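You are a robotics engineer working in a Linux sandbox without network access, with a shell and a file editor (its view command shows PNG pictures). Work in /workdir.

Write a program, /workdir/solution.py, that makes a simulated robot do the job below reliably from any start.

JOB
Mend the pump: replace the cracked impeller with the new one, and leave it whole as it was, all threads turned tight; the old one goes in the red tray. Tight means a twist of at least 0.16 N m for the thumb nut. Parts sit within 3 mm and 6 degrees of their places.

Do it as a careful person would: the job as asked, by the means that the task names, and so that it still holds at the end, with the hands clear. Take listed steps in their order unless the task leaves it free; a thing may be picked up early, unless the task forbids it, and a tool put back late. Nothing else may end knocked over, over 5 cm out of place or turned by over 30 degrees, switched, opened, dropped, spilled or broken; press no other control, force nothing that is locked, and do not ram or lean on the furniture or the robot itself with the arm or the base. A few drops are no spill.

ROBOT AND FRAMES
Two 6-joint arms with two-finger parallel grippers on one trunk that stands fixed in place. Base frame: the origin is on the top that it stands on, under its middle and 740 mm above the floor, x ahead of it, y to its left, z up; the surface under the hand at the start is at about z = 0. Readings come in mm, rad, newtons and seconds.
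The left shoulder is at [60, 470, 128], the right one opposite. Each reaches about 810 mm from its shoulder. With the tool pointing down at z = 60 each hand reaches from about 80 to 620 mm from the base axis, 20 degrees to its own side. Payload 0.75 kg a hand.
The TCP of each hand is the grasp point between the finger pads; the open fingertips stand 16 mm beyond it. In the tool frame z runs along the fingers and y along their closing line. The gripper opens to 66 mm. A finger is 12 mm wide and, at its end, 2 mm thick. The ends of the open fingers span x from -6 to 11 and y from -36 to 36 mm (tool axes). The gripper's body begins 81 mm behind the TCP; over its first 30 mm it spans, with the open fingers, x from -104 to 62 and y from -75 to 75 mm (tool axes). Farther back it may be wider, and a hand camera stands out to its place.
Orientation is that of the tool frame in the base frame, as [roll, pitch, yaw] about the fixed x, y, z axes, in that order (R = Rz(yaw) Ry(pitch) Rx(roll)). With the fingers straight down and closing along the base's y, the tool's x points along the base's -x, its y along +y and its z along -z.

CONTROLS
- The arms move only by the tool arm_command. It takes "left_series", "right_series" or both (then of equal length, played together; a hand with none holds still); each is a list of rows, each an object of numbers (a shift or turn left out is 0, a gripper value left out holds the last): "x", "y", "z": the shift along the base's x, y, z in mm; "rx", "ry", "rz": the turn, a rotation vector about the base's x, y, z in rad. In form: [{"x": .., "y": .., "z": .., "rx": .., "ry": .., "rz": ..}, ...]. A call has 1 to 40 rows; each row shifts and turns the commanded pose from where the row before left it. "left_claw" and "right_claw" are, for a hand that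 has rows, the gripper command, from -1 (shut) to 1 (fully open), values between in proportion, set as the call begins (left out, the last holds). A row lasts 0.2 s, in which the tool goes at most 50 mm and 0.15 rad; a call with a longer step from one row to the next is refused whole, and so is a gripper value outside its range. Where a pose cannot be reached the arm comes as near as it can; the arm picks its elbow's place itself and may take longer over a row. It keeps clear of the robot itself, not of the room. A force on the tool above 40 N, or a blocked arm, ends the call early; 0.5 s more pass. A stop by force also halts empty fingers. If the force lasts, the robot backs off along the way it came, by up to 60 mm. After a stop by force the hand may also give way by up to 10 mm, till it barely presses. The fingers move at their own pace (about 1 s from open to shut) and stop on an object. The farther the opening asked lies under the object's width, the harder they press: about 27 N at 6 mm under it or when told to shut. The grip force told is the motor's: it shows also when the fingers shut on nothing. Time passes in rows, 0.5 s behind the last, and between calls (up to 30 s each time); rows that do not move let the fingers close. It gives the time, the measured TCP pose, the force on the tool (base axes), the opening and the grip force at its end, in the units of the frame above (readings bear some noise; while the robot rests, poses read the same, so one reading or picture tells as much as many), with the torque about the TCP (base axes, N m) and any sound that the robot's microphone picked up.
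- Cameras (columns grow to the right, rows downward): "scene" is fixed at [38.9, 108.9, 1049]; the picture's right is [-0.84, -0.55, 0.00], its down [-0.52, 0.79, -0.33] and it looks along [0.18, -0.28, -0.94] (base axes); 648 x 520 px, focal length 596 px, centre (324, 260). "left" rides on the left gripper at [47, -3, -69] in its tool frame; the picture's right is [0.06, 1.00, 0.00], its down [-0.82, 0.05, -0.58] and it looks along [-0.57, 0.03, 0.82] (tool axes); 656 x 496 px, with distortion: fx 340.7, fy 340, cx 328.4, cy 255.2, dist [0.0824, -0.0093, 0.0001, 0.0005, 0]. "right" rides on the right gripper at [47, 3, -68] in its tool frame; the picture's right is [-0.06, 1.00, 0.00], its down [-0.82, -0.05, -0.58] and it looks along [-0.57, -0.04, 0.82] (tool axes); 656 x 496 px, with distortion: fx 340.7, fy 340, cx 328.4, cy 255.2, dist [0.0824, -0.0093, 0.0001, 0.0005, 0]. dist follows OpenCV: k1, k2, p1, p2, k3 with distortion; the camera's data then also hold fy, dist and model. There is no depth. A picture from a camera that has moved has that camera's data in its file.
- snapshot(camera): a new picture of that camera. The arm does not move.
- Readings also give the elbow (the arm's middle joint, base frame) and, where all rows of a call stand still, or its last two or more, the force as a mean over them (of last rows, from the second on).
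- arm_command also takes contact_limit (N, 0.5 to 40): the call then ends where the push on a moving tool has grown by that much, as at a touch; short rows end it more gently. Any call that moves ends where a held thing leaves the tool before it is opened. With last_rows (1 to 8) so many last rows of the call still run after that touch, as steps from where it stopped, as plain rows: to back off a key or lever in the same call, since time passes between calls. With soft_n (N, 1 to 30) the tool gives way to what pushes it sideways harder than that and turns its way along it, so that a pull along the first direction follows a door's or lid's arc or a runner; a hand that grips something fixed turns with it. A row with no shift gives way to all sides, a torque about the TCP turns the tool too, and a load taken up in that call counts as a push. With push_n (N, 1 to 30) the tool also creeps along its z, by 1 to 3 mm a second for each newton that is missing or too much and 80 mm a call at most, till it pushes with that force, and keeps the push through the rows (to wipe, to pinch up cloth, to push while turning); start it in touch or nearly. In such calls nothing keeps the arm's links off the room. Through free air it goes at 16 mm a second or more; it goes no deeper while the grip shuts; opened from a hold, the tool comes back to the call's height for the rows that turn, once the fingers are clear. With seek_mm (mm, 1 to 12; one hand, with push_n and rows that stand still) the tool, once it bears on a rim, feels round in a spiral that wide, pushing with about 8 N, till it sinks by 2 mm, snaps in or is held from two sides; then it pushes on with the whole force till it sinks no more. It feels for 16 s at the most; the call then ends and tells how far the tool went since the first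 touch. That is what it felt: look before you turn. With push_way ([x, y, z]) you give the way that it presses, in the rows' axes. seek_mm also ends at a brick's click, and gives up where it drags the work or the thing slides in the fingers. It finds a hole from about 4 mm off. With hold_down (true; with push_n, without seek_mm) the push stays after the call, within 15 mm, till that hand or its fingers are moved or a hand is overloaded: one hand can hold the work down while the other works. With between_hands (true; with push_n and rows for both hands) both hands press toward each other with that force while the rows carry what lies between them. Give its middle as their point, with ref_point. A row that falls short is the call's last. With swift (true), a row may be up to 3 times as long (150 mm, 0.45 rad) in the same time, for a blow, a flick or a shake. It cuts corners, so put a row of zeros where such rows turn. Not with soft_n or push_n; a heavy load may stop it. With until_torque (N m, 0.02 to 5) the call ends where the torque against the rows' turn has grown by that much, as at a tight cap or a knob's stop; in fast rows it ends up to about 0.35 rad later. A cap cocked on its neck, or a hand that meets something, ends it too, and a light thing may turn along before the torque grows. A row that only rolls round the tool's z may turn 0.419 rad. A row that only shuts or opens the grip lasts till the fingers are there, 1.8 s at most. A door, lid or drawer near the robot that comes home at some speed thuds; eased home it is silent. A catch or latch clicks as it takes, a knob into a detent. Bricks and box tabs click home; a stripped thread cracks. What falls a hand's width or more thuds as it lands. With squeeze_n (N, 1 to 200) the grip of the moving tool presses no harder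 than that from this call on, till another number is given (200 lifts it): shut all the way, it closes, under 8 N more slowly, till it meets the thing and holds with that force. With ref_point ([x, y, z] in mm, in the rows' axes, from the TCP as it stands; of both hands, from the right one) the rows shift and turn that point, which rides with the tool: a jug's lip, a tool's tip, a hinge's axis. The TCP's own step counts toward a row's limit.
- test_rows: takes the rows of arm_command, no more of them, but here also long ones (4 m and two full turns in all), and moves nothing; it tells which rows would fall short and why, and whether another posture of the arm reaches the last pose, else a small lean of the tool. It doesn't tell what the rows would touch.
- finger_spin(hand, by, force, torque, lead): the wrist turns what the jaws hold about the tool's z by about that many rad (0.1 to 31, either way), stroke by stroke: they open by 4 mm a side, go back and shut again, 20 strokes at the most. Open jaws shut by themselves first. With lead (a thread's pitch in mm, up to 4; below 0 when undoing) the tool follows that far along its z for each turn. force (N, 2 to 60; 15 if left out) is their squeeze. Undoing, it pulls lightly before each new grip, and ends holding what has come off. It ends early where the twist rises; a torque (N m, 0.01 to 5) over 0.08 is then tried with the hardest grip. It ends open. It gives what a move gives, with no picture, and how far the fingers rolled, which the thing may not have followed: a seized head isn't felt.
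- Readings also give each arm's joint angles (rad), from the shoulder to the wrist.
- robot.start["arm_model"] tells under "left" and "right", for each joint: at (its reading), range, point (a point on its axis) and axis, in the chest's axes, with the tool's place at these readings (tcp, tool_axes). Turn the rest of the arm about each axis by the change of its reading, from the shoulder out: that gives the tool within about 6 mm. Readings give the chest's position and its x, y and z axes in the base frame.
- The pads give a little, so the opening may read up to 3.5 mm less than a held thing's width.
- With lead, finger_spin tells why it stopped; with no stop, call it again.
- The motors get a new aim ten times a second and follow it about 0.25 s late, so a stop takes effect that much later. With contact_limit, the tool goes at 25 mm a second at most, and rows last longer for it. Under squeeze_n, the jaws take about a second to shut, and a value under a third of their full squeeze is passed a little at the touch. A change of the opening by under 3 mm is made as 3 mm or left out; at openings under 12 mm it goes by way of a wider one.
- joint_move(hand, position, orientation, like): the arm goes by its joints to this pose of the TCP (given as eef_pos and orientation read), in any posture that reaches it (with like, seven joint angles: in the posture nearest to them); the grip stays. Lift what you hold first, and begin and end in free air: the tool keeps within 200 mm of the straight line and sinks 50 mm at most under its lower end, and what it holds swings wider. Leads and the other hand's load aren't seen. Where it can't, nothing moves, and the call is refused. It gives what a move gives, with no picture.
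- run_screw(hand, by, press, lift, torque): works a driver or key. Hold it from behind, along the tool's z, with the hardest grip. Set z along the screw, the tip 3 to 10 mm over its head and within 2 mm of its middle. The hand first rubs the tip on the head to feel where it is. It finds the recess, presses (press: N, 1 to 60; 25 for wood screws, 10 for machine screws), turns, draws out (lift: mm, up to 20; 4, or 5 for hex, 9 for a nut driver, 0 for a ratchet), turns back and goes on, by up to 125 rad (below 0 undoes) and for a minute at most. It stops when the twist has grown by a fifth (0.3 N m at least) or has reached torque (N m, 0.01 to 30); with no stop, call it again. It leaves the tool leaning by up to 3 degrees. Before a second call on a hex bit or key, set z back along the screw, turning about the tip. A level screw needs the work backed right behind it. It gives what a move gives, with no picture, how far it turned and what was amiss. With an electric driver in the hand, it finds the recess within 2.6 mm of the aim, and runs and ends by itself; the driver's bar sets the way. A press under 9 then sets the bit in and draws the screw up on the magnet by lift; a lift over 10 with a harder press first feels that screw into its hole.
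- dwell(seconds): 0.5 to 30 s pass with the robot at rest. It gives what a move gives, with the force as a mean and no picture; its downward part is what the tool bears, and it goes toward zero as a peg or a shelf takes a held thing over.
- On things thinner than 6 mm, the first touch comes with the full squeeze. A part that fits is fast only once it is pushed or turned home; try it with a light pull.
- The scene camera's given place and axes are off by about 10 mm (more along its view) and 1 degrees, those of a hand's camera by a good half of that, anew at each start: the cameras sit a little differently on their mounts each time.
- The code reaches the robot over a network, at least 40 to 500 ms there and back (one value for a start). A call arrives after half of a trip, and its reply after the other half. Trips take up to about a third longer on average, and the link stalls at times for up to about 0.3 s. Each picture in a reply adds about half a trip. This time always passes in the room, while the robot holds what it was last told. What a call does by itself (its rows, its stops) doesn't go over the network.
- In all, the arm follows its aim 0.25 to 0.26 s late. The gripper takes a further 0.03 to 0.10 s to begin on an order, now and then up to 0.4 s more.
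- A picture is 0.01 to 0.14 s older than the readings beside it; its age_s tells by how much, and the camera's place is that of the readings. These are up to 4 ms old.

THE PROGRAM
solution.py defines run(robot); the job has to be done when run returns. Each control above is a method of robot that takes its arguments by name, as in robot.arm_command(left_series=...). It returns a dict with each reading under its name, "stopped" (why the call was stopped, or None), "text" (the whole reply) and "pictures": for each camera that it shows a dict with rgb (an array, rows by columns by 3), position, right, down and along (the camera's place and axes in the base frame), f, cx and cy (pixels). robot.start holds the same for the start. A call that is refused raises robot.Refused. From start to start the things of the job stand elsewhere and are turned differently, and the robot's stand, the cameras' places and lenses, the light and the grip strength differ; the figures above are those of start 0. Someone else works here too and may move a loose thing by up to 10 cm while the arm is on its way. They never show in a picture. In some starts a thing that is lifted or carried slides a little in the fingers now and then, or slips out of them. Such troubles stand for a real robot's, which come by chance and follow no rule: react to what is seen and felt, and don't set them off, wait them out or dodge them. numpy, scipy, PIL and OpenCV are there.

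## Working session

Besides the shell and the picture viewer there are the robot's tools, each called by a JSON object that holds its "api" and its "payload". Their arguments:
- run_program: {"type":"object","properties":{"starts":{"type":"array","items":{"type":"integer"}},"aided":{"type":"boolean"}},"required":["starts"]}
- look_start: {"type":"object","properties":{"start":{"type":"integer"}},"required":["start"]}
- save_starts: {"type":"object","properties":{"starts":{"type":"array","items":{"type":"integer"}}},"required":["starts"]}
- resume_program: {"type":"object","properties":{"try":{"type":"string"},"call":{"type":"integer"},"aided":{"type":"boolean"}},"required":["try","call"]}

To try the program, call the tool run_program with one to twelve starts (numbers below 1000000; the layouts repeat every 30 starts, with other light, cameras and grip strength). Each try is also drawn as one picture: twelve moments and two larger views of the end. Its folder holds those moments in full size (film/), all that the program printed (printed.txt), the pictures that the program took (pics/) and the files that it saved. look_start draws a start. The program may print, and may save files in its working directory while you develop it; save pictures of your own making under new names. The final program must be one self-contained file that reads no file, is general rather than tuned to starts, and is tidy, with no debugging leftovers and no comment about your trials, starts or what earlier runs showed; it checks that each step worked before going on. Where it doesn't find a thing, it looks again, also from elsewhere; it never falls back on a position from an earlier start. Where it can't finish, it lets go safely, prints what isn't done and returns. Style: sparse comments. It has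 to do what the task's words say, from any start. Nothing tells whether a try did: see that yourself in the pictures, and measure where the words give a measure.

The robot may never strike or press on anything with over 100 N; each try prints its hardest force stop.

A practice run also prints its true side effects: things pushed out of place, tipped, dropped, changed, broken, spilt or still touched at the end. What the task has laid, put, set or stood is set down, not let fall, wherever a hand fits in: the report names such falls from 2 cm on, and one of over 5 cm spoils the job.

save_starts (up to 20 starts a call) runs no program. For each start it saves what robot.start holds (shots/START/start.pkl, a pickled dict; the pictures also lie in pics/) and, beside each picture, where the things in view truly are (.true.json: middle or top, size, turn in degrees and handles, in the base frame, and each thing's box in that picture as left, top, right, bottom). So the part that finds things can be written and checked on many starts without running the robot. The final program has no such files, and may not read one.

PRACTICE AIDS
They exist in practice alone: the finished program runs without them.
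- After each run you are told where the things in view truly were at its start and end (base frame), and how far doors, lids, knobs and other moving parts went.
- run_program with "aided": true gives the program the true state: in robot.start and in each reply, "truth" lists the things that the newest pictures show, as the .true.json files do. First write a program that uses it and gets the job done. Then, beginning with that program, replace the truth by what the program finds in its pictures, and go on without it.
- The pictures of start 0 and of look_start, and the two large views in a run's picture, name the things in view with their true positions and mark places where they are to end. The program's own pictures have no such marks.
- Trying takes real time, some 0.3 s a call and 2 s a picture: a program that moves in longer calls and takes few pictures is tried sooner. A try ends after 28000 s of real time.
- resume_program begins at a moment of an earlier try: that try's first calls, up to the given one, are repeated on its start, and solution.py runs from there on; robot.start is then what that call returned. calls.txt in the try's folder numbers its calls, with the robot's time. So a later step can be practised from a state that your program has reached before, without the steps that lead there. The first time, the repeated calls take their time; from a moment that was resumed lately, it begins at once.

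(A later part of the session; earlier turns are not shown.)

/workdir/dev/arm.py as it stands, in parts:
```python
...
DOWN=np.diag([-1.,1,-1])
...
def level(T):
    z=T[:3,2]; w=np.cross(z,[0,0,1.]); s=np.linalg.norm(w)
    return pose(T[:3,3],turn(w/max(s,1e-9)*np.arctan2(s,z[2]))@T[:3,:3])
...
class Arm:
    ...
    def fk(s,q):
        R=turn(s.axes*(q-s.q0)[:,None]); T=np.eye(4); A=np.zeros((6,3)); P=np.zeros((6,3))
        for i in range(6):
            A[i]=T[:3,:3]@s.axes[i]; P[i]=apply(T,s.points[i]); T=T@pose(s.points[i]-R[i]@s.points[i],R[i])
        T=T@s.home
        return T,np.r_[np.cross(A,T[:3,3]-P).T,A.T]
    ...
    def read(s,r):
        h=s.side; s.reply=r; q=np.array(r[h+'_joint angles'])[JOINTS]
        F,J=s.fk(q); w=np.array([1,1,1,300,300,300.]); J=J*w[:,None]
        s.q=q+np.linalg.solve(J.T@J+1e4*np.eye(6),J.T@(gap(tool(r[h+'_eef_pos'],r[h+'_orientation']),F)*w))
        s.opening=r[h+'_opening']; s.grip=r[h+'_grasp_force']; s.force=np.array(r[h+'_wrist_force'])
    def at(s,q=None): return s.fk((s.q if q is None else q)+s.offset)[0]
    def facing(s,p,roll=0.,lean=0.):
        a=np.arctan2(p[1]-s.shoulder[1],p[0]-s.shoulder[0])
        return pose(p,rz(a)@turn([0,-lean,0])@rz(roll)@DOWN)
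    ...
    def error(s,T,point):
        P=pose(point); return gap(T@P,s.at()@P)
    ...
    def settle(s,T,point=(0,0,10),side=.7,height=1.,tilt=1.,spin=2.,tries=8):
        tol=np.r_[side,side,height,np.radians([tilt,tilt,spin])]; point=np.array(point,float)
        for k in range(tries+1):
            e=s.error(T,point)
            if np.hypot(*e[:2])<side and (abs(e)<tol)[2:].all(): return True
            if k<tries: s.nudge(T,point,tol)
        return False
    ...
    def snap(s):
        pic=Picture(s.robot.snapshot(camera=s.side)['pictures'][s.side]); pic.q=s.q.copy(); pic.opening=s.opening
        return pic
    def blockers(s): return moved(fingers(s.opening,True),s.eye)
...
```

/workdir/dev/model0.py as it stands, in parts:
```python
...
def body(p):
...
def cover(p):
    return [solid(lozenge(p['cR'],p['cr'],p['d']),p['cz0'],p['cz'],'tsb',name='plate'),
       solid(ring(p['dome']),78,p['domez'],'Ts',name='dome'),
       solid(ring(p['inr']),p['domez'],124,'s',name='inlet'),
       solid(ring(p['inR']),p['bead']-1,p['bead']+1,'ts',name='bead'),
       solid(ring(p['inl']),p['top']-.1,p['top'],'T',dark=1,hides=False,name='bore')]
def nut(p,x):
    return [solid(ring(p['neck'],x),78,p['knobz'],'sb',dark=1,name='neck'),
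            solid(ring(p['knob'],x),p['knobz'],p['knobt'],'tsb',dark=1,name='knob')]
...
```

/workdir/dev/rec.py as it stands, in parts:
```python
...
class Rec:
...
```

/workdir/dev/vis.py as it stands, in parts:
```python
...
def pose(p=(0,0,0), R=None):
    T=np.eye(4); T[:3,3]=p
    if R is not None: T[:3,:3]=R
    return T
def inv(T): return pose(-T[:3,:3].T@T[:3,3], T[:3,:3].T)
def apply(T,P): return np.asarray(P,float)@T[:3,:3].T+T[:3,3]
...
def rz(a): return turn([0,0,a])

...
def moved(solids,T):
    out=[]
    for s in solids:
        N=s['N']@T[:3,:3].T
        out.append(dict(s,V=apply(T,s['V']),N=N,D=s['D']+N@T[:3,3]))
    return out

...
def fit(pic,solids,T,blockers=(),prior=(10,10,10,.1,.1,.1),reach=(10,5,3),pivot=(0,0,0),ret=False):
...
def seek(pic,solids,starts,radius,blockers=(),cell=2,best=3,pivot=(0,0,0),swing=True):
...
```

```bash
cd /workdir && cat dev/vis.py && cat dev/model0.py && cat dev/rec.py dev/sheet.py
```

```text
import numpy as np, cv2
from scipy.spatial.transform import Rotation as Rot

def turn(w): return Rot.from_rotvec(w).as_matrix()
def rotvec(R): return Rot.from_matrix(R).as_rotvec()
def pose(p=(0,0,0), R=None):
    T=np.eye(4); T[:3,3]=p
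    if R is not None: T[:3,:3]=R
    return T
def inv(T): return pose(-T[:3,:3].T@T[:3,3], T[:3,:3].T)
def apply(T,P): return np.asarray(P,float)@T[:3,:3].T+T[:3,3]
def step(x): return pose(x[:3], turn(x[3:]))
def rz(a): return turn([0,0,a])

class Picture:
    def __init__(s,d):
        s.rgb=np.ascontiguousarray(d['rgb'][:,:,:3]); s.h,s.w=s.rgb.shape[:2]
        s.f=np.array([d['f'],d.get('fy',d['f'])]); s.c=np.array([d['cx'],d['cy']])-0.5
        s.dist=np.array(d.get('dist',np.zeros(5)),float)
        s.pose=pose(d['position'],Rot.from_matrix(np.column_stack([d['right'],d['down'],d['along']])).as_matrix())
        s.tone=np.log(cv2.GaussianBlur(s.rgb.astype(np.float32),(0,0),0.7)+40)
    def project(s,P):
        z=np.maximum(P[...,2],1.); x=P[...,0]/z; y=P[...,1]/z
        k1,k2,p1,p2,k3=s.dist; r=np.minimum(x*x+y*y,2.5); g=1+r*(k1+r*(k2+r*k3))
        return np.stack([x*g+2*p1*x*y+p2*(r+2*x*x), y*g+p1*(r+2*y*y)+2*p2*x*y],-1)*s.f+s.c
    def rays(s,uv):
        n=(np.asarray(uv,float).reshape(-1,1,2)-s.c)/s.f
        n=cv2.undistortPoints(n,np.eye(3),s.dist).reshape(-1,2)
        return np.c_[n,np.ones(len(n))]
    def sample(s,img,uv):
        uv=uv.astype(np.float32)
        return cv2.remap(img,uv[...,0],uv[...,1],cv2.INTER_LINEAR,borderMode=cv2.BORDER_REPLICATE)

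def ring(r,x=0.,y=0.,n=32,a0=0.):
    a=a0+np.arange(n)*2*np.pi/n
    if n>12: r=r*(1+(np.pi/n)**2/3)
    return np.c_[x+r*np.cos(a),y+r*np.sin(a)]
def rect(x0,x1,y0,y1): return np.array([[x0,y0],[x1,y0],[x1,y1],[x0,y1]],float)
def lozenge(R,r,d):
    a=np.arccos((R-r)/d); e=np.linspace(-a,a,11); m=np.linspace(a,np.pi-a,7)
    half=np.r_[np.c_[d+r*np.cos(e),r*np.sin(e)],np.c_[R*np.cos(m),R*np.sin(m)]]
    return np.r_[half,-half]
def rounded(a,b,r):
    t=np.linspace(0,np.pi/2,6)
    return np.concatenate([np.c_[sx*(a-r)+r*np.cos(t+k*np.pi/2),sy*(b-r)+r*np.sin(t+k*np.pi/2)] for k,(sx,sy) in enumerate([(1,1),(-1,1),(-1,-1),(1,-1)])])

def solid(poly,z0,z1,use='tsb',dark=0,top=None,at=None,hides=True,name=''):
    n=len(poly); top=poly if top is None else top
    V=np.r_[np.c_[poly,np.full(n,z0)],np.c_[top,np.full(n,z1)]]
    if at is not None: V=apply(at,V)
    i=np.arange(n); j=(i+1)%n
    N=np.cross(V[j]-V[i],V[i+n]-V[i]); up=np.cross(V[n//3]-V[0],V[2*n//3+(n<5)]-V[0])
    N=np.r_[N,[-up,up]]; N/=np.linalg.norm(N,axis=1)[:,None]
    D=(N*V[np.r_[i,0,n]]).sum(1)
    E=[]
    for key,e in (('b',(i,j,i,i*0+n)),('t',(i+n,j+n,i,i*0+n+1)),('s',(i,i+n,i,(i-1)%n))):
        if key in use.lower(): E.append(np.c_[np.array(e).T,np.full(n,key.upper() in use)])
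    return dict(V=V,N=N,D=D,E=np.concatenate(E) if E else np.zeros((0,5),int),dark=dark,hides=hides,name=name)

def hidden(solids,eye,P,margin=0.25):
    out=np.zeros(len(P),bool); d=P-eye
    for s in solids:
        if not s['hides']: continue
        a=d@s['N'].T; b=s['D']-margin-s['N']@eye
        t=b/np.where(abs(a)<1e-9,1e-9,a)
        out|=np.where(a<0,t,0).max(1)<np.where(a>=0,t,1).min(1).clip(max=1)
    return out

def moved(solids,T):
    out=[]
    for s in solids:
        N=s['N']@T[:3,:3].T
        out.append(dict(s,V=apply(T,s['V']),N=N,D=s['D']+N@T[:3,3]))
    return out

def outline(pic,solids,T,blockers=(),gap=4.):
    eye=inv(T)[:3,3]; rows=[]
    for k,s in enumerate(solids):
        E=s['E']
        if not len(E): continue
        front=s['N']@eye>s['D']; fa,fb=front[E[:,2]],front[E[:,3]]
        keep=(fa!=fb)|(fa&fb&(E[:,4]>0)); E=E[keep]; rim=(fa!=fb)[keep]
        if not len(E): continue
        uv=pic.project(apply(T,s['V'])); L=np.minimum(np.linalg.norm(uv[E[:,0]]-uv[E[:,1]],axis=1),800)
        n=np.diff(np.floor(np.r_[0,np.cumsum(L)]/gap+.5)).astype(int)
        e=np.repeat(np.arange(len(E)),n); t=(np.arange(len(e))-np.repeat(np.cumsum(n)-n,n)+.5)/n[e]
        A,B=s['V'][E[e,0]],s['V'][E[e,1]]
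        rows.append(np.c_[A+(B-A)*t[:,None],B-A,s['N'][E[e,2]]+s['N'][E[e,3]],rim[e]*s['dark'],e*0+k,E[e,0],E[e,1],t])
    r=np.concatenate(rows)
    C=apply(T,r[:,:3]); uv=pic.project(C)
    ok=(C[:,2]>15)&(uv>3).all(1)&(uv<[pic.w-4,pic.h-4]).all(1)
    r=r[ok]; C=C[ok]; uv=uv[ok]
    ok=~hidden(solids,eye,r[:,:3])&~hidden(blockers,np.zeros(3),C,-0.5)
    r=r[ok]; C=C[ok]; uv=uv[ok]
    unit=lambda v:v/np.maximum(np.linalg.norm(v,axis=1),1e-9)[:,None]
    tan=unit(pic.project(C+0.2*unit(r[:,3:6])@T[:3,:3].T)-uv); nor=np.c_[tan[:,1],-tan[:,0]]
    nor*=np.where(((pic.project(C+0.2*r[:,6:9]@T[:3,:3].T)-uv)*nor).sum(1)<0,-1,1)[:,None]
    return dict(P=r[:,:3],uv=uv,n=nor,dark=r[:,9],part=r[:,10].astype(int),i=r[:,11].astype(int),j=r[:,12].astype(int),t=r[:,13])

def strengths(pic,o,reach):
    d=np.arange(-reach-1,reach+1.01,0.5); n=o['n']; tan=np.c_[-n[:,1],n[:,0]]
    line=o['uv'][:,None]+d[:,None]*n[:,None]
    prof=sum(pic.sample(pic.tone,line+k*tan[:,None]) for k in (-1.3,0,1.3))/3
    g=(prof[:,2:]-prof[:,:-2]); lum=g.mean(2); col=np.linalg.norm(g-lum[...,None],axis=2)
    s=np.hypot(lum,1.5*col)
    s=np.where(o['dark'][:,None]*lum<0,0,s)
    return d[1:-1],s

def candidates(d,s,keep=4):
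    a,b,c=s[:,:-2],s[:,1:-1],s[:,2:]
    peak=np.where((b>a)&(b>=c)&(b>0.012),b,0)
    at=d[1:-1]+0.25*(a-c)/np.minimum(a-2*b+c,-1e-9)
    k=np.argsort(-peak,1)[:,:keep]
    peak=np.take_along_axis(peak,k,1)
    return np.where(peak>0,np.take_along_axis(at,k,1),0),peak**2/(peak**2+0.04**2)*np.sqrt(peak/np.maximum(peak[:,:1],1e-9))

def fit(pic,solids,T,blockers=(),prior=(10,10,10,.1,.1,.1),reach=(10,5,3),pivot=(0,0,0),ret=False):
    T0=T@pose(pivot); x=np.zeros(6); W=1/np.array(prior,float)**2; back=pose(-np.array(pivot,float))
    for rch in reach:
        o=outline(pic,solids,T0@step(x)@back,blockers)
        if len(o['P'])<12: return T,0.,None
        off,wt=candidates(*strengths(pic,o,rch))
        f=lambda x:((pic.project(apply(T0@step(x)@back,o['P']))-o['uv'])*o['n']).sum(1)
        h=np.r_[.05,.05,.05,1e-3,1e-3,1e-3]; x0=x.copy()
        J=np.column_stack([f(x0+h*e)/(h@e) for e in np.eye(6)])
        for sig in np.geomspace(rch*.45,max(rch*.15,.6),8):
            r=off-(J@(x-x0))[:,None]
            p=wt*np.exp(-.5*(r/sig)**2); tot=p.sum(1)
            w=tot/(tot+.15); r=(p*r).sum(1)/(tot+1e-9)
            k=w/(sig**2*6)
            H=J.T@(J*k[:,None])+np.diag(W)
            x=x+np.linalg.solve(H,J.T@(k*r)-W*x)
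    o.update(w=w,r=r,target=o['uv']+o['n']*(J@(x-x0)+r)[:,None],H=H)
    return T0@step(x)@back,float(np.mean(tot>.25)),o

def draw(pic,sets,scale=2,crop=None,gain=1.0):
    im=cv2.resize(cv2.convertScaleAbs(pic.rgb[:,:,::-1],alpha=gain),None,fx=scale,fy=scale,interpolation=cv2.INTER_CUBIC)
    for o in sets:
        if o is None: continue
        w=o.get('w',np.ones(len(o['uv'])))
        for (u,v),k in zip(o['uv'],w):
            cv2.circle(im,(int(((u+.5)*scale-.5)*16),int(((v+.5)*scale-.5)*16)),16 if scale>1.4 else 10,(0,255,0) if k>.6 else (255,0,255),-1,cv2.LINE_AA,4)
    if crop: x,y,w,h=[int(v*scale) for v in crop]; im=im[y:y+h,x:x+w]
    return np.ascontiguousarray(im)

def edge_maps(pic,cell):
    key=('maps',cell)
    if key not in pic.__dict__:
        gx=cv2.Sobel(pic.tone,cv2.CV_32F,1,0,scale=.125); gy=cv2.Sobel(pic.tone,cv2.CV_32F,0,1,scale=.125)
        k=(gx*gx+gy*gy).argmax(2)[...,None]
        gx=np.take_along_axis(gx,k,2)[...,0]; gy=np.take_along_axis(gy,k,2)[...,0]
        m=np.hypot(gx,gy)+1e-6; s=m*m/(m*m+.025**2); size=(pic.w//cell,pic.h//cell); maps=[]
        for a in np.arange(16)*np.pi/8:
            c=np.maximum((gx*np.cos(a)+gy*np.sin(a))/m,0).astype(np.float32); c*=c; c*=c; c*=c
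            e=cv2.dilate(s*c,np.ones((cell+1,cell+1),np.uint8))
            maps.append(cv2.GaussianBlur(cv2.resize(e[:size[1]*cell,:size[0]*cell],size,interpolation=cv2.INTER_AREA),(0,0),.7))
        maps=np.array(maps); both=np.maximum(maps[:8],maps[8:])
        maps=np.r_[maps,both]
        pic.__dict__[key]=np.array([m-.6*cv2.blur(m,(9,9)) for m in maps])
    return pic.__dict__[key]

def seek(pic,solids,starts,radius,blockers=(),cell=2,best=3,pivot=(0,0,0),swing=True):
    maps=edge_maps(pic,cell); R=int(radius/cell); maps=np.pad(maps,((0,0),(R+1,R+1),(R+1,R+1))); found=[]
    for T in starts:
        o=outline(pic,solids,T,blockers,gap=5.)
        if len(o['P'])<12: continue
        b=np.round(np.arctan2(o['n'][:,1],o['n'][:,0])*8/np.pi).astype(int)
        b=np.where(o['dark']>0,b%16,np.where(o['dark']<0,(b+8)%16,16+b%8))
        score=np.zeros((2*R+1,2*R+1),np.float32)
        for k,(u,v) in zip(b,((o['uv']+.5)/cell).astype(int)+1): score+=maps[k,v:v+2*R+1,u:u+2*R+1]
        score/=len(b)+20
        mid=o['uv'].mean(0); depth=np.median(apply(T,o['P'])[:,2])
        for _ in range(2):
            v,u=np.unravel_index(score.argmax(),score.shape)
            a,c=pic.rays([mid,mid+(np.array([u,v])-R)*cell])
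            if swing: M=pose(R=turn(np.cross(a,c)/np.linalg.norm(a)/np.linalg.norm(c)))
            else: M=pose((c-a)*depth)
            found.append((score[v,u],M@T)); score[max(v-3,0):v+4,max(u-3,0):u+4]=-1
    found.sort(key=lambda f:-f[0])
    return found[:best]

def fingers(op,long=False):
    S=[]; k=1.55 if long else 1.
    for s in(-1,1):
        def r(x0,x1,a,b):
            a,b=sorted([s*(op/2+a),s*(op/2+b)]); return rect(x0,x1,a,b)
        S.append(solid(r(-1.8-14.95*k,8.15+8.3*k,4.16*k,1.62+18.43*k),16-41.3*k,16,'ts',dark=1,top=r(-1.8,8.15,0,1.62)))
    return S
def tool(p,o): return pose(p,Rot.from_euler('xyz',o).as_matrix())
def mount(pic,Ttool,op):
    X=inv(pic.pose)@Ttool; S=fingers(op)
    c=seek(pic,S,[pose([0,0,z])@X for z in(-12,-6,0,6,12)],50,swing=False,best=3)
    return max([fit(pic,S,T,prior=(8,8,8,.008,.008,.008),reach=(16,8,4,3)) for _,T in c],key=lambda r:r[1])
from vis import *
PAR=dict(bx=70,by=40,bz=4,bz0=0.5,post=4.8,mx=31.5,my=26,mz0=11,mz1=40,bowl=26,bowlz=50,barw=8.5,barz=65,cR=28.5,cr=9.5,dome=20,domez=108,inr=10.5,inR=11.5,bead=124.5,inl=8,neck=8,knob=13.2,knobz=96,knobt=107.5,outr=7.5,outx=7,outz=61,lx=21.5,lz0=16,lz1=36,yx=19,yy=38,yz0=10,yz1=42,outy=48,d=52,pa=0.,top=128,cz=78,cz0=72)
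def body(p):
    S=[solid(rect(-p['bx'],p['bx'],-p['by'],p['by']),p['bz0'],p['bz'],'tb',name='base'),
       solid(rect(-p['mx'],p['mx'],-p['my'],p['my']),p['mz0'],p['mz1'],'Ts',name='motor'),
       solid(rect(-p['yx'],p['yx'],p['my'],p['yy']),p['yz0'],p['yz1'],'tsb',name='yellow'),
       solid(rect(-p['lx'],p['lx'],-p['my']-.5,-p['my']),p['lz0'],p['lz1'],'tsb',name='label',hides=False),
       solid(ring(p['bowl']),p['bowlz'],72,'sb',name='bowl'),
       solid(lozenge(p['barw']+.01,p['barw'],p['d']),p['barz'],72,'bs',name='bar'),
       solid(ring(p['outr'],n=24),20,p['outy'],'s',at=pose([p['outx'],0,p['outz']],turn([-np.pi/2,0,0])),name='outlet')]
    for x in(-p['d'],p['d']): S.append(solid(ring(p['post'],x,0,6,p['pa']/10),4,p['barz'],'s',name='post'))
    return S
def cover(p):
    return [solid(lozenge(p['cR'],p['cr'],p['d']),p['cz0'],p['cz'],'tsb',name='plate'),
       solid(ring(p['dome']),78,p['domez'],'Ts',name='dome'),
       solid(ring(p['inr']),p['domez'],124,'s',name='inlet'),
       solid(ring(p['inR']),p['bead']-1,p['bead']+1,'ts',name='bead'),
       solid(ring(p['inl']),p['top']-.1,p['top'],'T',dark=1,hides=False,name='bore')]
def nut(p,x):
    return [solid(ring(p['neck'],x),78,p['knobz'],'sb',dark=1,name='neck'),
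            solid(ring(p['knob'],x),p['knobz'],p['knobt'],'tsb',dark=1,name='knob')]
def whole(p,a=None): return body(p)+cover(p)+nut(p,-p['d'])+nut(p,p['d'])
import pickle,numpy as np
class Rec:
    def __init__(s,robot):
        s.r=robot; s.start=robot.start; s.Refused=robot.Refused; s.n=0; s.truth=robot.start.get('truth'); s.t=0
    def __getattr__(s,k):
        f=getattr(s.r,k)
        def g(**kw):
            r=f(**kw); s.n+=1
            s.truth=r.get('truth',s.truth); s.t=r.get('time_s',s.t)
            if r.get('stopped') or 'sound' in r['text']: print('  [%d] %s stopped=%s'%(s.n,k,r.get('stopped')),[l for l in r['text'].split('\n') if 'sound' in l])
            return r
        return g
def extra(r):
    return [l for l in r['text'].split('\n') if not l.startswith(('left_','right_','chest','time_s'))]
import sys,cv2,numpy as np
def sheet(files,out,cols=3,scale=1.0,labels=None):
    ims=[]
    for i,f in enumerate(files):
        im=cv2.imread(f) if isinstance(f,str) else f.copy()
        im=cv2.resize(im,None,fx=scale,fy=scale,interpolation=cv2.INTER_AREA if scale<1 else cv2.INTER_CUBIC)
        lab=labels[i] if labels else (f[-28:] if isinstance(f,str) else str(i))
        cv2.putText(im,lab,(3,14),0,0.45,(0,255,255),1)
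        ims.append(im)
    h=max(i.shape[0] for i in ims);w=max(i.shape[1] for i in ims)
    rows=(len(ims)+cols-1)//cols
    S=np.zeros((rows*h,cols*w,3),np.uint8)
    for k,im in enumerate(ims): S[(k//cols)*h:(k//cols)*h+im.shape[0],(k%cols)*w:(k%cols)*w+im.shape[1]]=im
    cv2.imwrite(out,S)
if __name__=='__main__':
    sheet(sys.argv[4:],sys.argv[1],int(sys.argv[2]),float(sys.argv[3]))
```

```bash
cd /workdir && ls runs/007_start3 runs/007_start3/pics runs/007_start3/film && python dev/sheet.py dev/a.png 3 0.8 $(ls runs/007_start3/pics/*left.png | tail -6)
```

```text
runs/007_start3:
calls.txt
film
film.png
pics
pics.pkl
printed.txt
solution.py
state.pkl

runs/007_start3/film:
00_0s.png
01_7s.png
02_7s.png
03_13s.png
04_20s.png
05_98s.png
06_98s.png
07_175s.png
08_241s.png
09_308s.png
10_308s.png
11_308s.png

runs/007_start3/pics:
000_left.json
000_left.png
000_right.json
000_right.png
000_scene.json
000_scene.png
003_left.json
003_left.png
006_left.json
006_left.png
008_left.json
008_left.png
012_left.json
012_left.png
015_left.json
015_left.png
018_left.json
018_left.png
021_left.json
021_left.png
024_left.json
024_left.png
027_left.json
027_left.png
030_left.json
030_left.png
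```

View /workdir/dev/a.png

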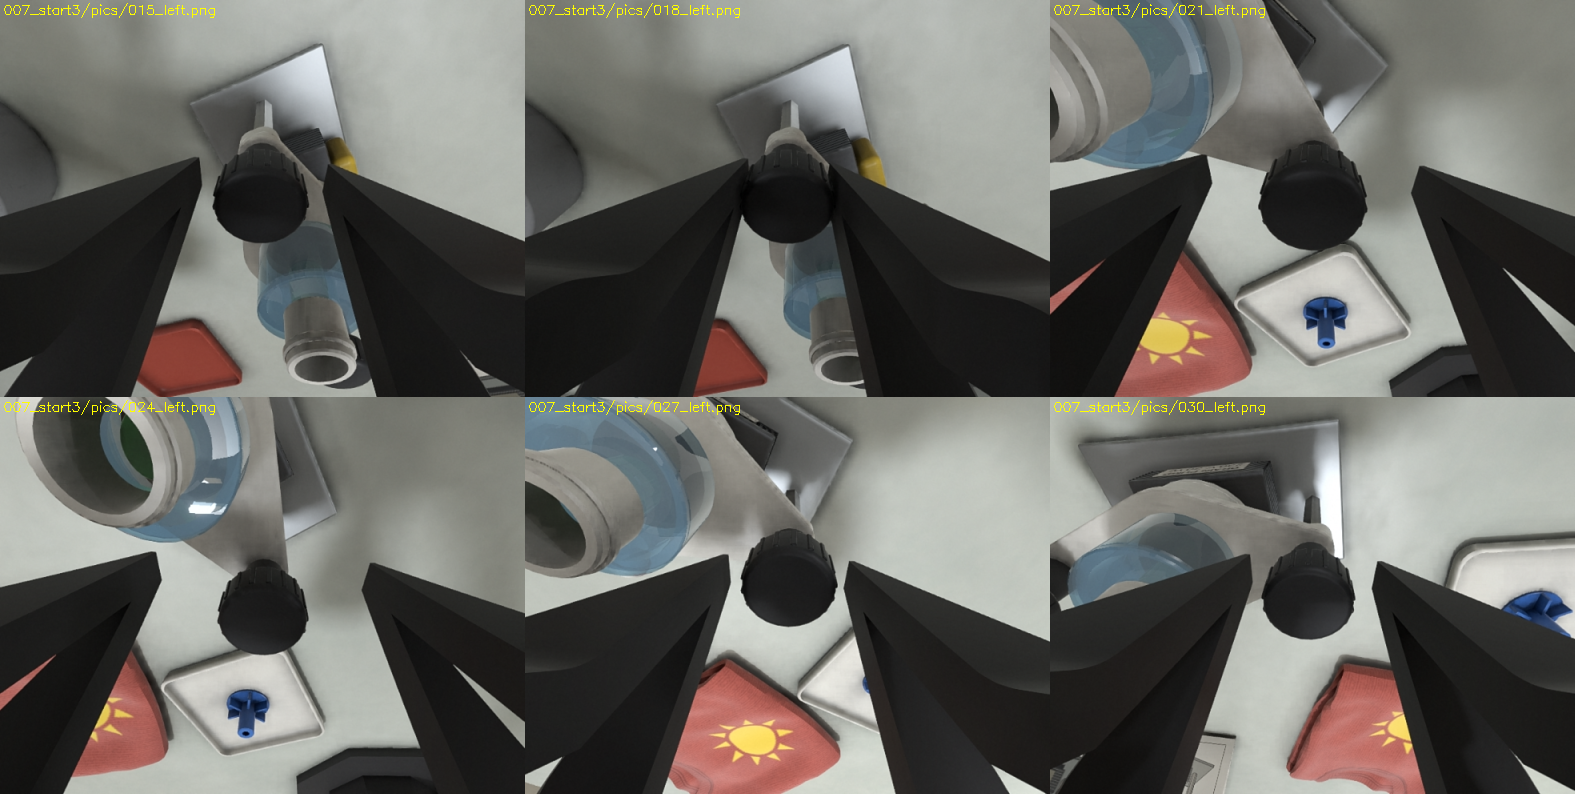

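View /workdir/runs/007_start3/film.png

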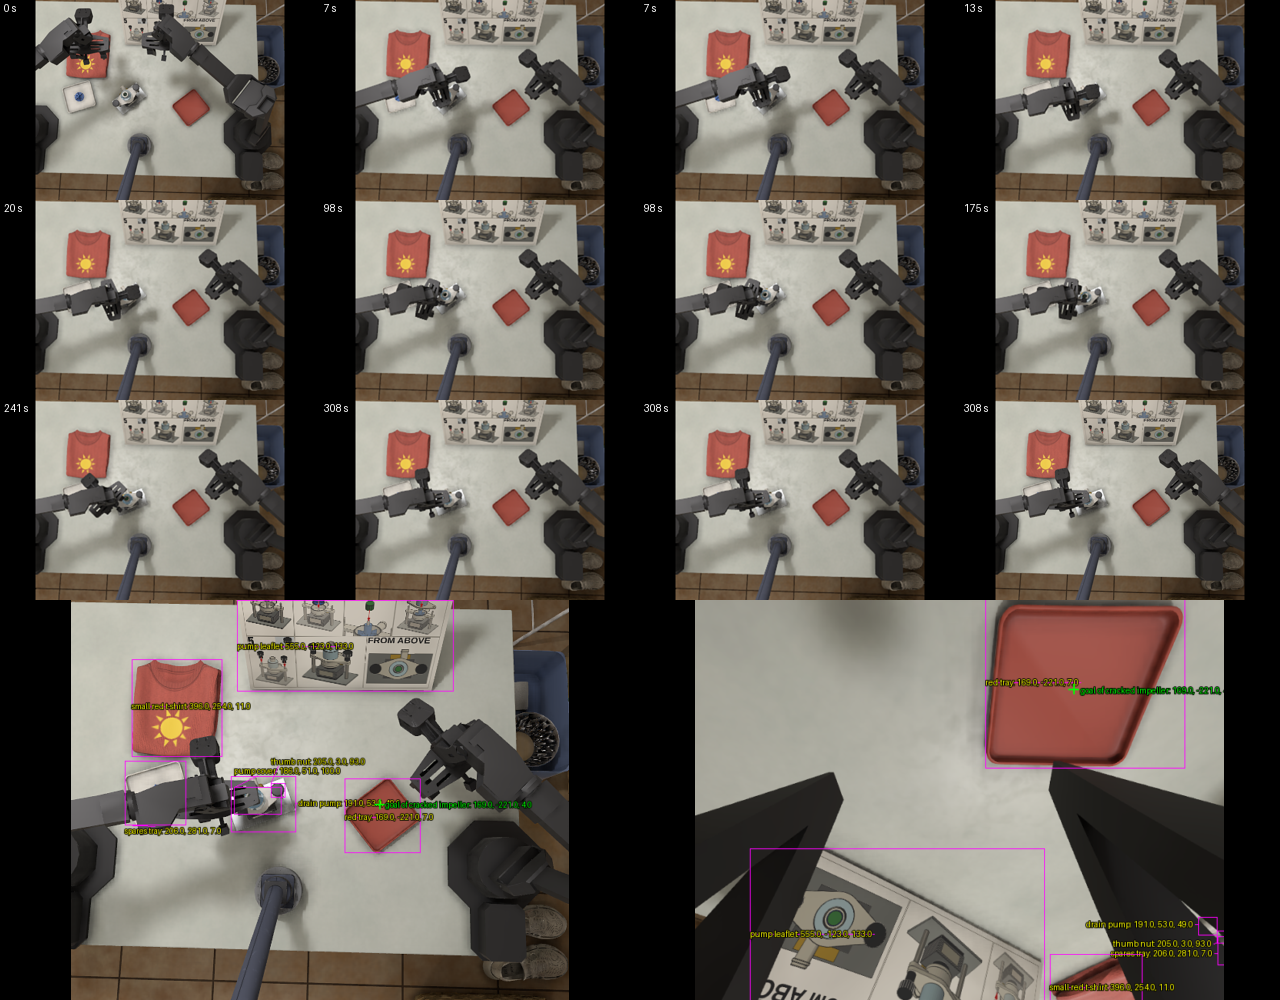

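```bash
cd /workdir && python - <<'E'
import pickle,json,glob,numpy as np
st=pickle.load(open('runs/007_start3/state.pkl','rb'))
print(np.round(st['L']['limits'],2)); print(np.round(st['L']['points'],1)); print(np.round(st['L']['home'],2)); print(st['L']['q'],st['L']['q0'])
for n in range(30):
    T={}
    for f in glob.glob(f'shots/{n}/pics/*.true.json'):
        d=json.load(open(f)); d=d if isinstance(d,list) else d.get('things',d)
        for t in d: T.setdefault(t['name'],t)
    c=np.array(T['pump cover']['centre'][:2]); a=np.radians(T['pump cover']['yaw']); u=np.array([np.cos(a),np.sin(a)])
    N=[c+52*u,c-52*u]
    print(n,c,T['pump cover']['yaw'],'origin',[int(np.hypot(*p)) for p in N],'L',[int(np.hypot(*(p-[60,470]))) for p in N+[c]],'R',[int(np.hypot(*(p-[60,-470]))) for p in N+[c]])
E
```

```text
[[-3.05  3.05]
 [-1.82  1.22]
 [ 0.03  3.11]
 [-3.05  3.05]
 [-1.83  2.2 ]
 [-3.05  3.05]]
[[ 60.3 470.   79.8]
 [ 60.3 470.  127.8]
 [132.4 381.8 411.7]
 [258.5 227.4 426.7]
 [321.7 150.3 434.1]
 [320.8 151.1 329.4]]
[[-1.0000e+00  0.0000e+00 -1.0000e-02  3.2006e+02]
 [ 0.0000e+00  1.0000e+00  1.0000e-02  1.5177e+02]
 [ 1.0000e-02  1.0000e-02 -1.0000e+00  2.3440e+02]
 [ 0.0000e+00  0.0000e+00  0.0000e+00  1.0000e+00]]
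[ 1.30968802  0.16299202  1.75964002 -0.01903851  1.18024484 -0.03606131] [0.88506 0.18535 1.31074 0.00175 1.65702 0.88209]
0 [167. -17.] -135.0 origin [140, 204] L [528, 472, 498] R [422, 510, 465]
1 [133.  17.] -83.0 origin [143, 144] L [510, 406, 458] R [442, 542, 492]
2 [197. -29.] 114.0 origin [176, 231] L [466, 568, 517] R [502, 424, 461]
3 [203.  55.] -49.0 origin [237, 193] L [487, 391, 438] R [517, 574, 544]
4 [147.  55.] -96.0 origin [141, 186] L [473, 374, 424] R [480, 584, 532]
5 [249.  71.] -87.0 origin [252, 275] L [489, 393, 441] R [525, 621, 573]
6 [120.  37.] -73.0 origin [135, 136] L [488, 385, 437] R [463, 558, 510]
7 [149.  38.] -30.0 origin [194, 122] L [477, 408, 441] R [500, 535, 515]
8 [243.  12.] -89.0 origin [247, 250] L [542, 444, 493] R [467, 564, 515]
9 [136. -63.] -95.0 origin [174, 140] L [589, 487, 538] R [362, 465, 414]
10 [215. -64.] -53.0 origin [267, 185] L [604, 507, 556] R [409, 464, 434]
11 [219.  84.] -77.0 origin [233, 247] L [468, 366, 417] R [531, 622, 576]
12 [161. 105.] -96.0 origin [164, 228] L [427, 330, 378] R [531, 635, 583]
13 [163.  15.] -112.0 origin [147, 193] L [510, 424, 466] R [444, 547, 495]
14 [226. -23.] -126.0 origin [205, 257] L [551, 491, 520] R [426, 527, 476]
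15 [121.  88.] -109.0 origin [111, 194] L [433, 341, 386] R [510, 612, 561]
16 [213.  14.] -27.0 origin [259, 170] L [519, 445, 480] R [501, 518, 507]
17 [260.  55.] -60.0 origin [286, 254] L [512, 408, 460] R [530, 595, 561]
18 [180.  96.] -104.0 origin [173, 241] L [437, 349, 392] R [526, 630, 578]
19 [174.  51.] -118.0 origin [149, 220] L [473, 397, 434] R [483, 583, 533]
20 [175. -51.] -54.0 origin [225, 144] L [581, 486, 533] R [404, 468, 434]
21 [248.  43.] -89.0 origin [249, 264] L [514, 419, 466] R [498, 595, 546]
22 [159.  94.] -93.0 origin [161, 217] L [438, 339, 388] R [521, 624, 572]
23 [202. -73.] 69.0 origin [221, 219] L [519, 604, 561] R [473, 369, 421]
24 [166.  91.] -54.0 origin [202, 189] L [442, 345, 393] R [536, 607, 570]
25 [304.  40.] -93.0 origin [301, 320] L [538, 451, 494] R [517, 613, 565]
26 [161. -39.] -103.0 origin [174, 173] L [566, 471, 518] R [390, 494, 442]
27 [166. 103.] -117.0 origin [153, 241] L [421, 345, 382] R [533, 632, 582]
28 [299.  57.] -86.0 origin [302, 314] L [524, 431, 477] R [533, 624, 578]
29 [185. -11.] 91.0 origin [188, 196] L [446, 547, 496] R [525, 426, 475]
```

```bash
cd /workdir && cat > solution.py <<'E'
import sys,pickle,time;sys.path.insert(0,'/workdir/dev')
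from arm import *
from model0 import *
from rec import *
np.set_printoptions(precision=2,suppress=True,linewidth=190)
P=pickle.load(open('/workdir/dev/par.pkl','rb'))
def run(robot):
    robot=Rec(robot); st=pickle.load(open('/workdir/runs/007_start3/state.pkl','rb')); PICS=[]
    L,R=[Arm.__new__(Arm) for _ in 'LR']; L.__dict__.update(st['L'],robot=robot); R.__dict__.update(st['R'],robot=robot)
    a=L; pump=st['pump']; h=0.
    def look(tag=''):
        nonlocal pump,h
        pic=a.snap(); B=a.blockers(); T=a.eye@inv(a.at())@pump
        S=body(P)+cover(P)+nut(P,52)+moved(nut(P,-52),pose([0,0,h]))
        c=[T]+[x[1] for x in seek(pic,S,[T],25,B,best=1)]
        T,sc,o=max([fit(pic,S,T1,B,reach=(12,8,5,3,3),pivot=(-52,0,100)) for T1 in c],key=lambda r:r[1])
        N,s2,_=fit(pic,nut(P,0),T@pose([-52,0,h]),B,prior=(3,3,3,.003,.003,.003),reach=(8,4,3),pivot=(0,0,100))
        rel=apply(inv(T)@N,[0,0,100])-[-52,0,100]; h=rel[2]
        pump=a.at()@inv(a.eye)@T
        tr=[t for t in robot.truth if 'nut' in t['name'] or 'drain' in t['name']]
        print(robot.n,'%.0f'%robot.t,tag,round(sc,2),round(s2,2),'rel',rel,'knob in hand',apply(inv(a.eye)@N,[0,0,102]),'tilt',np.degrees((inv(a.eye)@T)[:2,2]),'|',[(t['centre'],t['yaw']) for t in tr])
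        PICS.append(dict(pic=pic,T=T,eye=a.eye,op=a.opening,tag=tag)); pickle.dump(PICS,open('pics.pkl','wb'))
    def roll(to,width):
        d=to-a.aim[5]; n=int(abs(d)/.41)+1; z=a.fk(a.aim)[0][:3,2]*d/n
        r=robot.arm_command(left_series=[dict(x=0.)]*3+[dict(rx=z[0],ry=z[1],rz=z[2])]*n,left_claw=width/33-1)
        q=a.q.copy(); a.read(r); a.aim[5]=to; a.slack-=np.r_[(a.q-q)[:5],0]
        print('   roll',np.degrees(a.q-q),a.opening,a.grip,a.force,r['left_torque'])
    look()
    for k in range(12):
        roll(2.8,35); look('open')
        G=a.at(); G=pose(apply(pump,[-52,0,111+h]),a.facing(G[:3,3],0)[:3,:3]@rz(0))
        G=pose(G[:3,3],level(a.at()@pose(R=DOWN))[:3,:3]@DOWN)
        e=a.error(G,(0,0,10))
        if np.hypot(*e[:2])>1.2 or abs(e[2])>2: print('   fix',e[:3],np.degrees(e[3:])); a.settle(G); look('fixed')
        roll(-2.8,18); look('shut')
        pickle.dump(dict(L={k:v for k,v in L.__dict__.items() if k!='robot'},R={k:v for k,v in R.__dict__.items() if k!='robot'},pump=pump,h=h),open('state%d.pkl'%robot.n,'wb'))
E
python - <<'E'
import sys;sys.path.insert(0,'/workdir/dev')
from arm import *
import pickle
st=pickle.load(open('/workdir/runs/007_start3/state.pkl','rb'))
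a=Arm.__new__(Arm);a.__dict__.update(st['L'])
F,J=a.fk(a.q);print(J[3:,5],F[:3,2])
E
```

```text
[-0.02698208  0.03303756  0.99908983] [ 0.02716768 -0.03382469 -0.99905846]
```

```bash
cd /workdir && sed -i 's/z=a.fk(a.aim)\[0\]\[:3,2\]\*d\/n/z=-a.fk(a.aim)[0][:3,2]*d\/n/; s/roll(2.8,35)/roll(-2.8,35)/; s/roll(-2.8,18)/roll(2.8,18)/' solution.py && grep -n "roll(" solution.py
```

```text
23:    def roll(to,width):
30:        roll(-2.8,35); look('open')
35:        roll(2.8,18); look('shut')
```

{"api": "resume_program", "payload": {"try": "007_start3", "call": 15, "aided": true}}

```text
start 3: the program ran to its end; ended at 189 s after 85 calls; force stops 0; side effects: pump nut0 is still touched; picture: runs/008_start3/film.png
truly, at the start (base frame, mm): drain pump middle [207.0, 58.0, 49.0], turned -49.0 degrees; new impeller middle [206.0, 281.0, 20.0], turned -162.0 degrees; pump cover middle [203.0, 55.0, 100.0], turned -49.0 degrees; shaft cap middle [203.0, 55.0, 96.0], turned -49.0 degrees; thumb nut middle [169.0, 94.0, 93.0], turned -49.0 degrees; thumb nut middle [237.0, 15.0, 93.0], turned -49.0 degrees; red tray top [169.0, -221.0, 4.0], turned -51.0 degrees; pump leaflet middle [555.0, -123.0, 133.0], turned -89.0 degrees; small red t-shirt middle [396.0, 254.0, 11.0], its own corners (two of the hem, then the upper outer ends) [[505.0, 281.0, 12.0], [505.0, 207.0, 8.0], [426.0, 188.0, 9.0], [424.0, 319.0, 11.0]], the middle of its top edge [508.0, 259.0, 8.0], 27% lying open; spares tray middle [206.0, 281.0, 7.0], turned -72.0 degrees; red tray middle [169.0, -221.0, 7.0], turned -51.0 degrees
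truly, at the end (base frame, mm): drain pump middle [202.0, 58.0, 49.0], turned -51.0 degrees; new impeller middle [206.0, 281.0, 20.0], turned -162.0 degrees; pump cover middle [198.0, 55.0, 100.0], turned -51.0 degrees; shaft cap middle [198.0, 55.0, 96.0], turned -51.0 degrees; thumb nut middle [165.0, 95.0, 100.0], turned -171.0 degrees; thumb nut middle [231.0, 14.0, 93.0], turned -51.0 degrees; red tray top [169.0, -221.0, 4.0], turned -51.0 degrees; red tray middle [169.0, -221.0, 7.0], turned -51.0 degrees; spares tray middle [206.0, 281.0, 7.0], turned -72.0 degrees; small red t-shirt middle [396.0, 254.0, 11.0], its own corners (two of the hem, then the upper outer ends) [[505.0, 281.0, 12.0], [505.0, 207.0, 8.0], [426.0, 188.0, 9.0], [424.0, 319.0, 11.0]], the middle of its top edge [508.0, 259.0, 8.0], 27% lying open; pump leaflet middle [555.0, -123.0, 133.0], turned -89.0 degrees
, ([166.0, 96.0, 100.0], -51.0), ([231.0, 14.0, 93.0], -51.0)]
   roll [   0.     -0.09   -0.08   -0.54   -0.17 -319.69] 35.4 0.1 [ 0.4 -2.6 -0.1] [0.06, 0.01, -0.02]
66 151 open 0.86 0.75 rel [0.06 0.12 6.29] knob in hand [-2.2   0.19 12.82] tilt [1.54 0.45] | [([202.0, 58.0, 49.0], -51.0), ([166.0, 96.0, 99.0], -51.0), ([231.0, 14.0, 93.0], -51.0)]
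   fix [-1.48  1.58 -3.86] [ 1.53 -0.09 -0.  ]
68 153 fixed 0.86 0.7 rel [-0.02  0.12  6.22] knob in hand [0.21 0.39 9.09] tilt [0.47 0.1 ] | [([202.0, 58.0, 49.0], -51.0), ([166.0, 96.0, 99.0], -51.0), ([231.0, 14.0, 93.0], -51.0)]
   roll [  0.13   0.47  -0.57  -0.09   0.7  319.78] 25.5 32.5 [ 1.4 -0.1 10.5] [0.09, 0.07, -0.01]
70 159 shut 0.84 0.71 rel [0.22 0.19 6.  ] knob in hand [ 0.36 -0.04  8.86] tilt [0.11 0.14] | [([202.0, 58.0, 49.0], -51.0), ([166.0, 95.0, 99.0], -91.0), ([231.0, 14.0, 93.0], -51.0)]
   roll [   0.08    0.2     0.35    0.09   -0.07 -319.55] 35.4 0.0 [-0.7  0.3  0.4] [0.09, -0.01, -0.02]
72 164 open 0.85 0.72 rel [0.37 0.03 6.32] knob in hand [ 1.88 -0.22  5.63] tilt [-0.41 -0.1 ] | [([202.0, 58.0, 49.0], -51.0), ([166.0, 95.0, 99.0], -91.0), ([231.0, 14.0, 93.0], -51.0)]
   fix [ 1.17 -1.17  3.35] [-0.47 -0.74  0.  ]
76 169 fixed 0.85 0.72 rel [ 0.37 -0.    6.48] knob in hand [0.15 0.2  9.25] tilt [0.52 0.3 ] | [([202.0, 58.0, 49.0], -51.0), ([166.0, 95.0, 99.0], -91.0), ([231.0, 14.0, 93.0], -51.0)]
   roll [ -0.26  -0.14   0.01   0.32   0.07 320.07] 25.5 32.4 [ 0.8 -0.3 -0.6] [0.05, 0.04, 0.02]
78 174 shut 0.86 0.75 rel [0.04 0.13 6.46] knob in hand [-0.07 -0.03  9.57] tilt [0.79 0.12] | [([202.0, 58.0, 49.0], -51.0), ([166.0, 95.0, 100.0], -130.0), ([231.0, 14.0, 93.0], -51.0)]
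   roll [   0.13   -0.06   -0.11   -0.6    -0.22 -319.19] 35.4 0.1 [ 0.4 -3.6  0. ] [0.12, 0.03, 0.0]
80 180 open 0.85 0.75 rel [0.32 0.02 6.55] knob in hand [-1.2   0.76 11.09] tilt [1.05 0.17] | [([202.0, 58.0, 49.0], -51.0), ([166.0, 95.0, 99.0], -129.0), ([231.0, 14.0, 93.0], -51.0)]
   fix [-1.45  0.75 -2.09] [ 1.   -0.06 -0.  ]
83 183 fixed 0.83 0.75 rel [ 0.32 -0.01  6.63] knob in hand [ 0.35 -0.54  8.48] tilt [0.58 0.08] | [([202.0, 58.0, 49.0], -51.0), ([166.0, 95.0, 99.0], -129.0), ([231.0, 14.0, 93.0], -51.0)]
   roll [ -0.09  -0.16  -0.01   0.26  -0.01 319.46] 25.2 32.3 [ 0.7 -1.8 -0.7] [0.14, 0.07, 0.04]
85 188 shut 0.88 0.77 rel [ 0.   -0.05  6.65] knob in hand [-0.   -0.03  8.75] tilt [1.02 0.1 ] | [([202.0, 58.0, 49.0], -51.0), ([165.0, 95.0, 100.0], -171.0), ([231.0, 14.0, 93.0], -51.0)]
```

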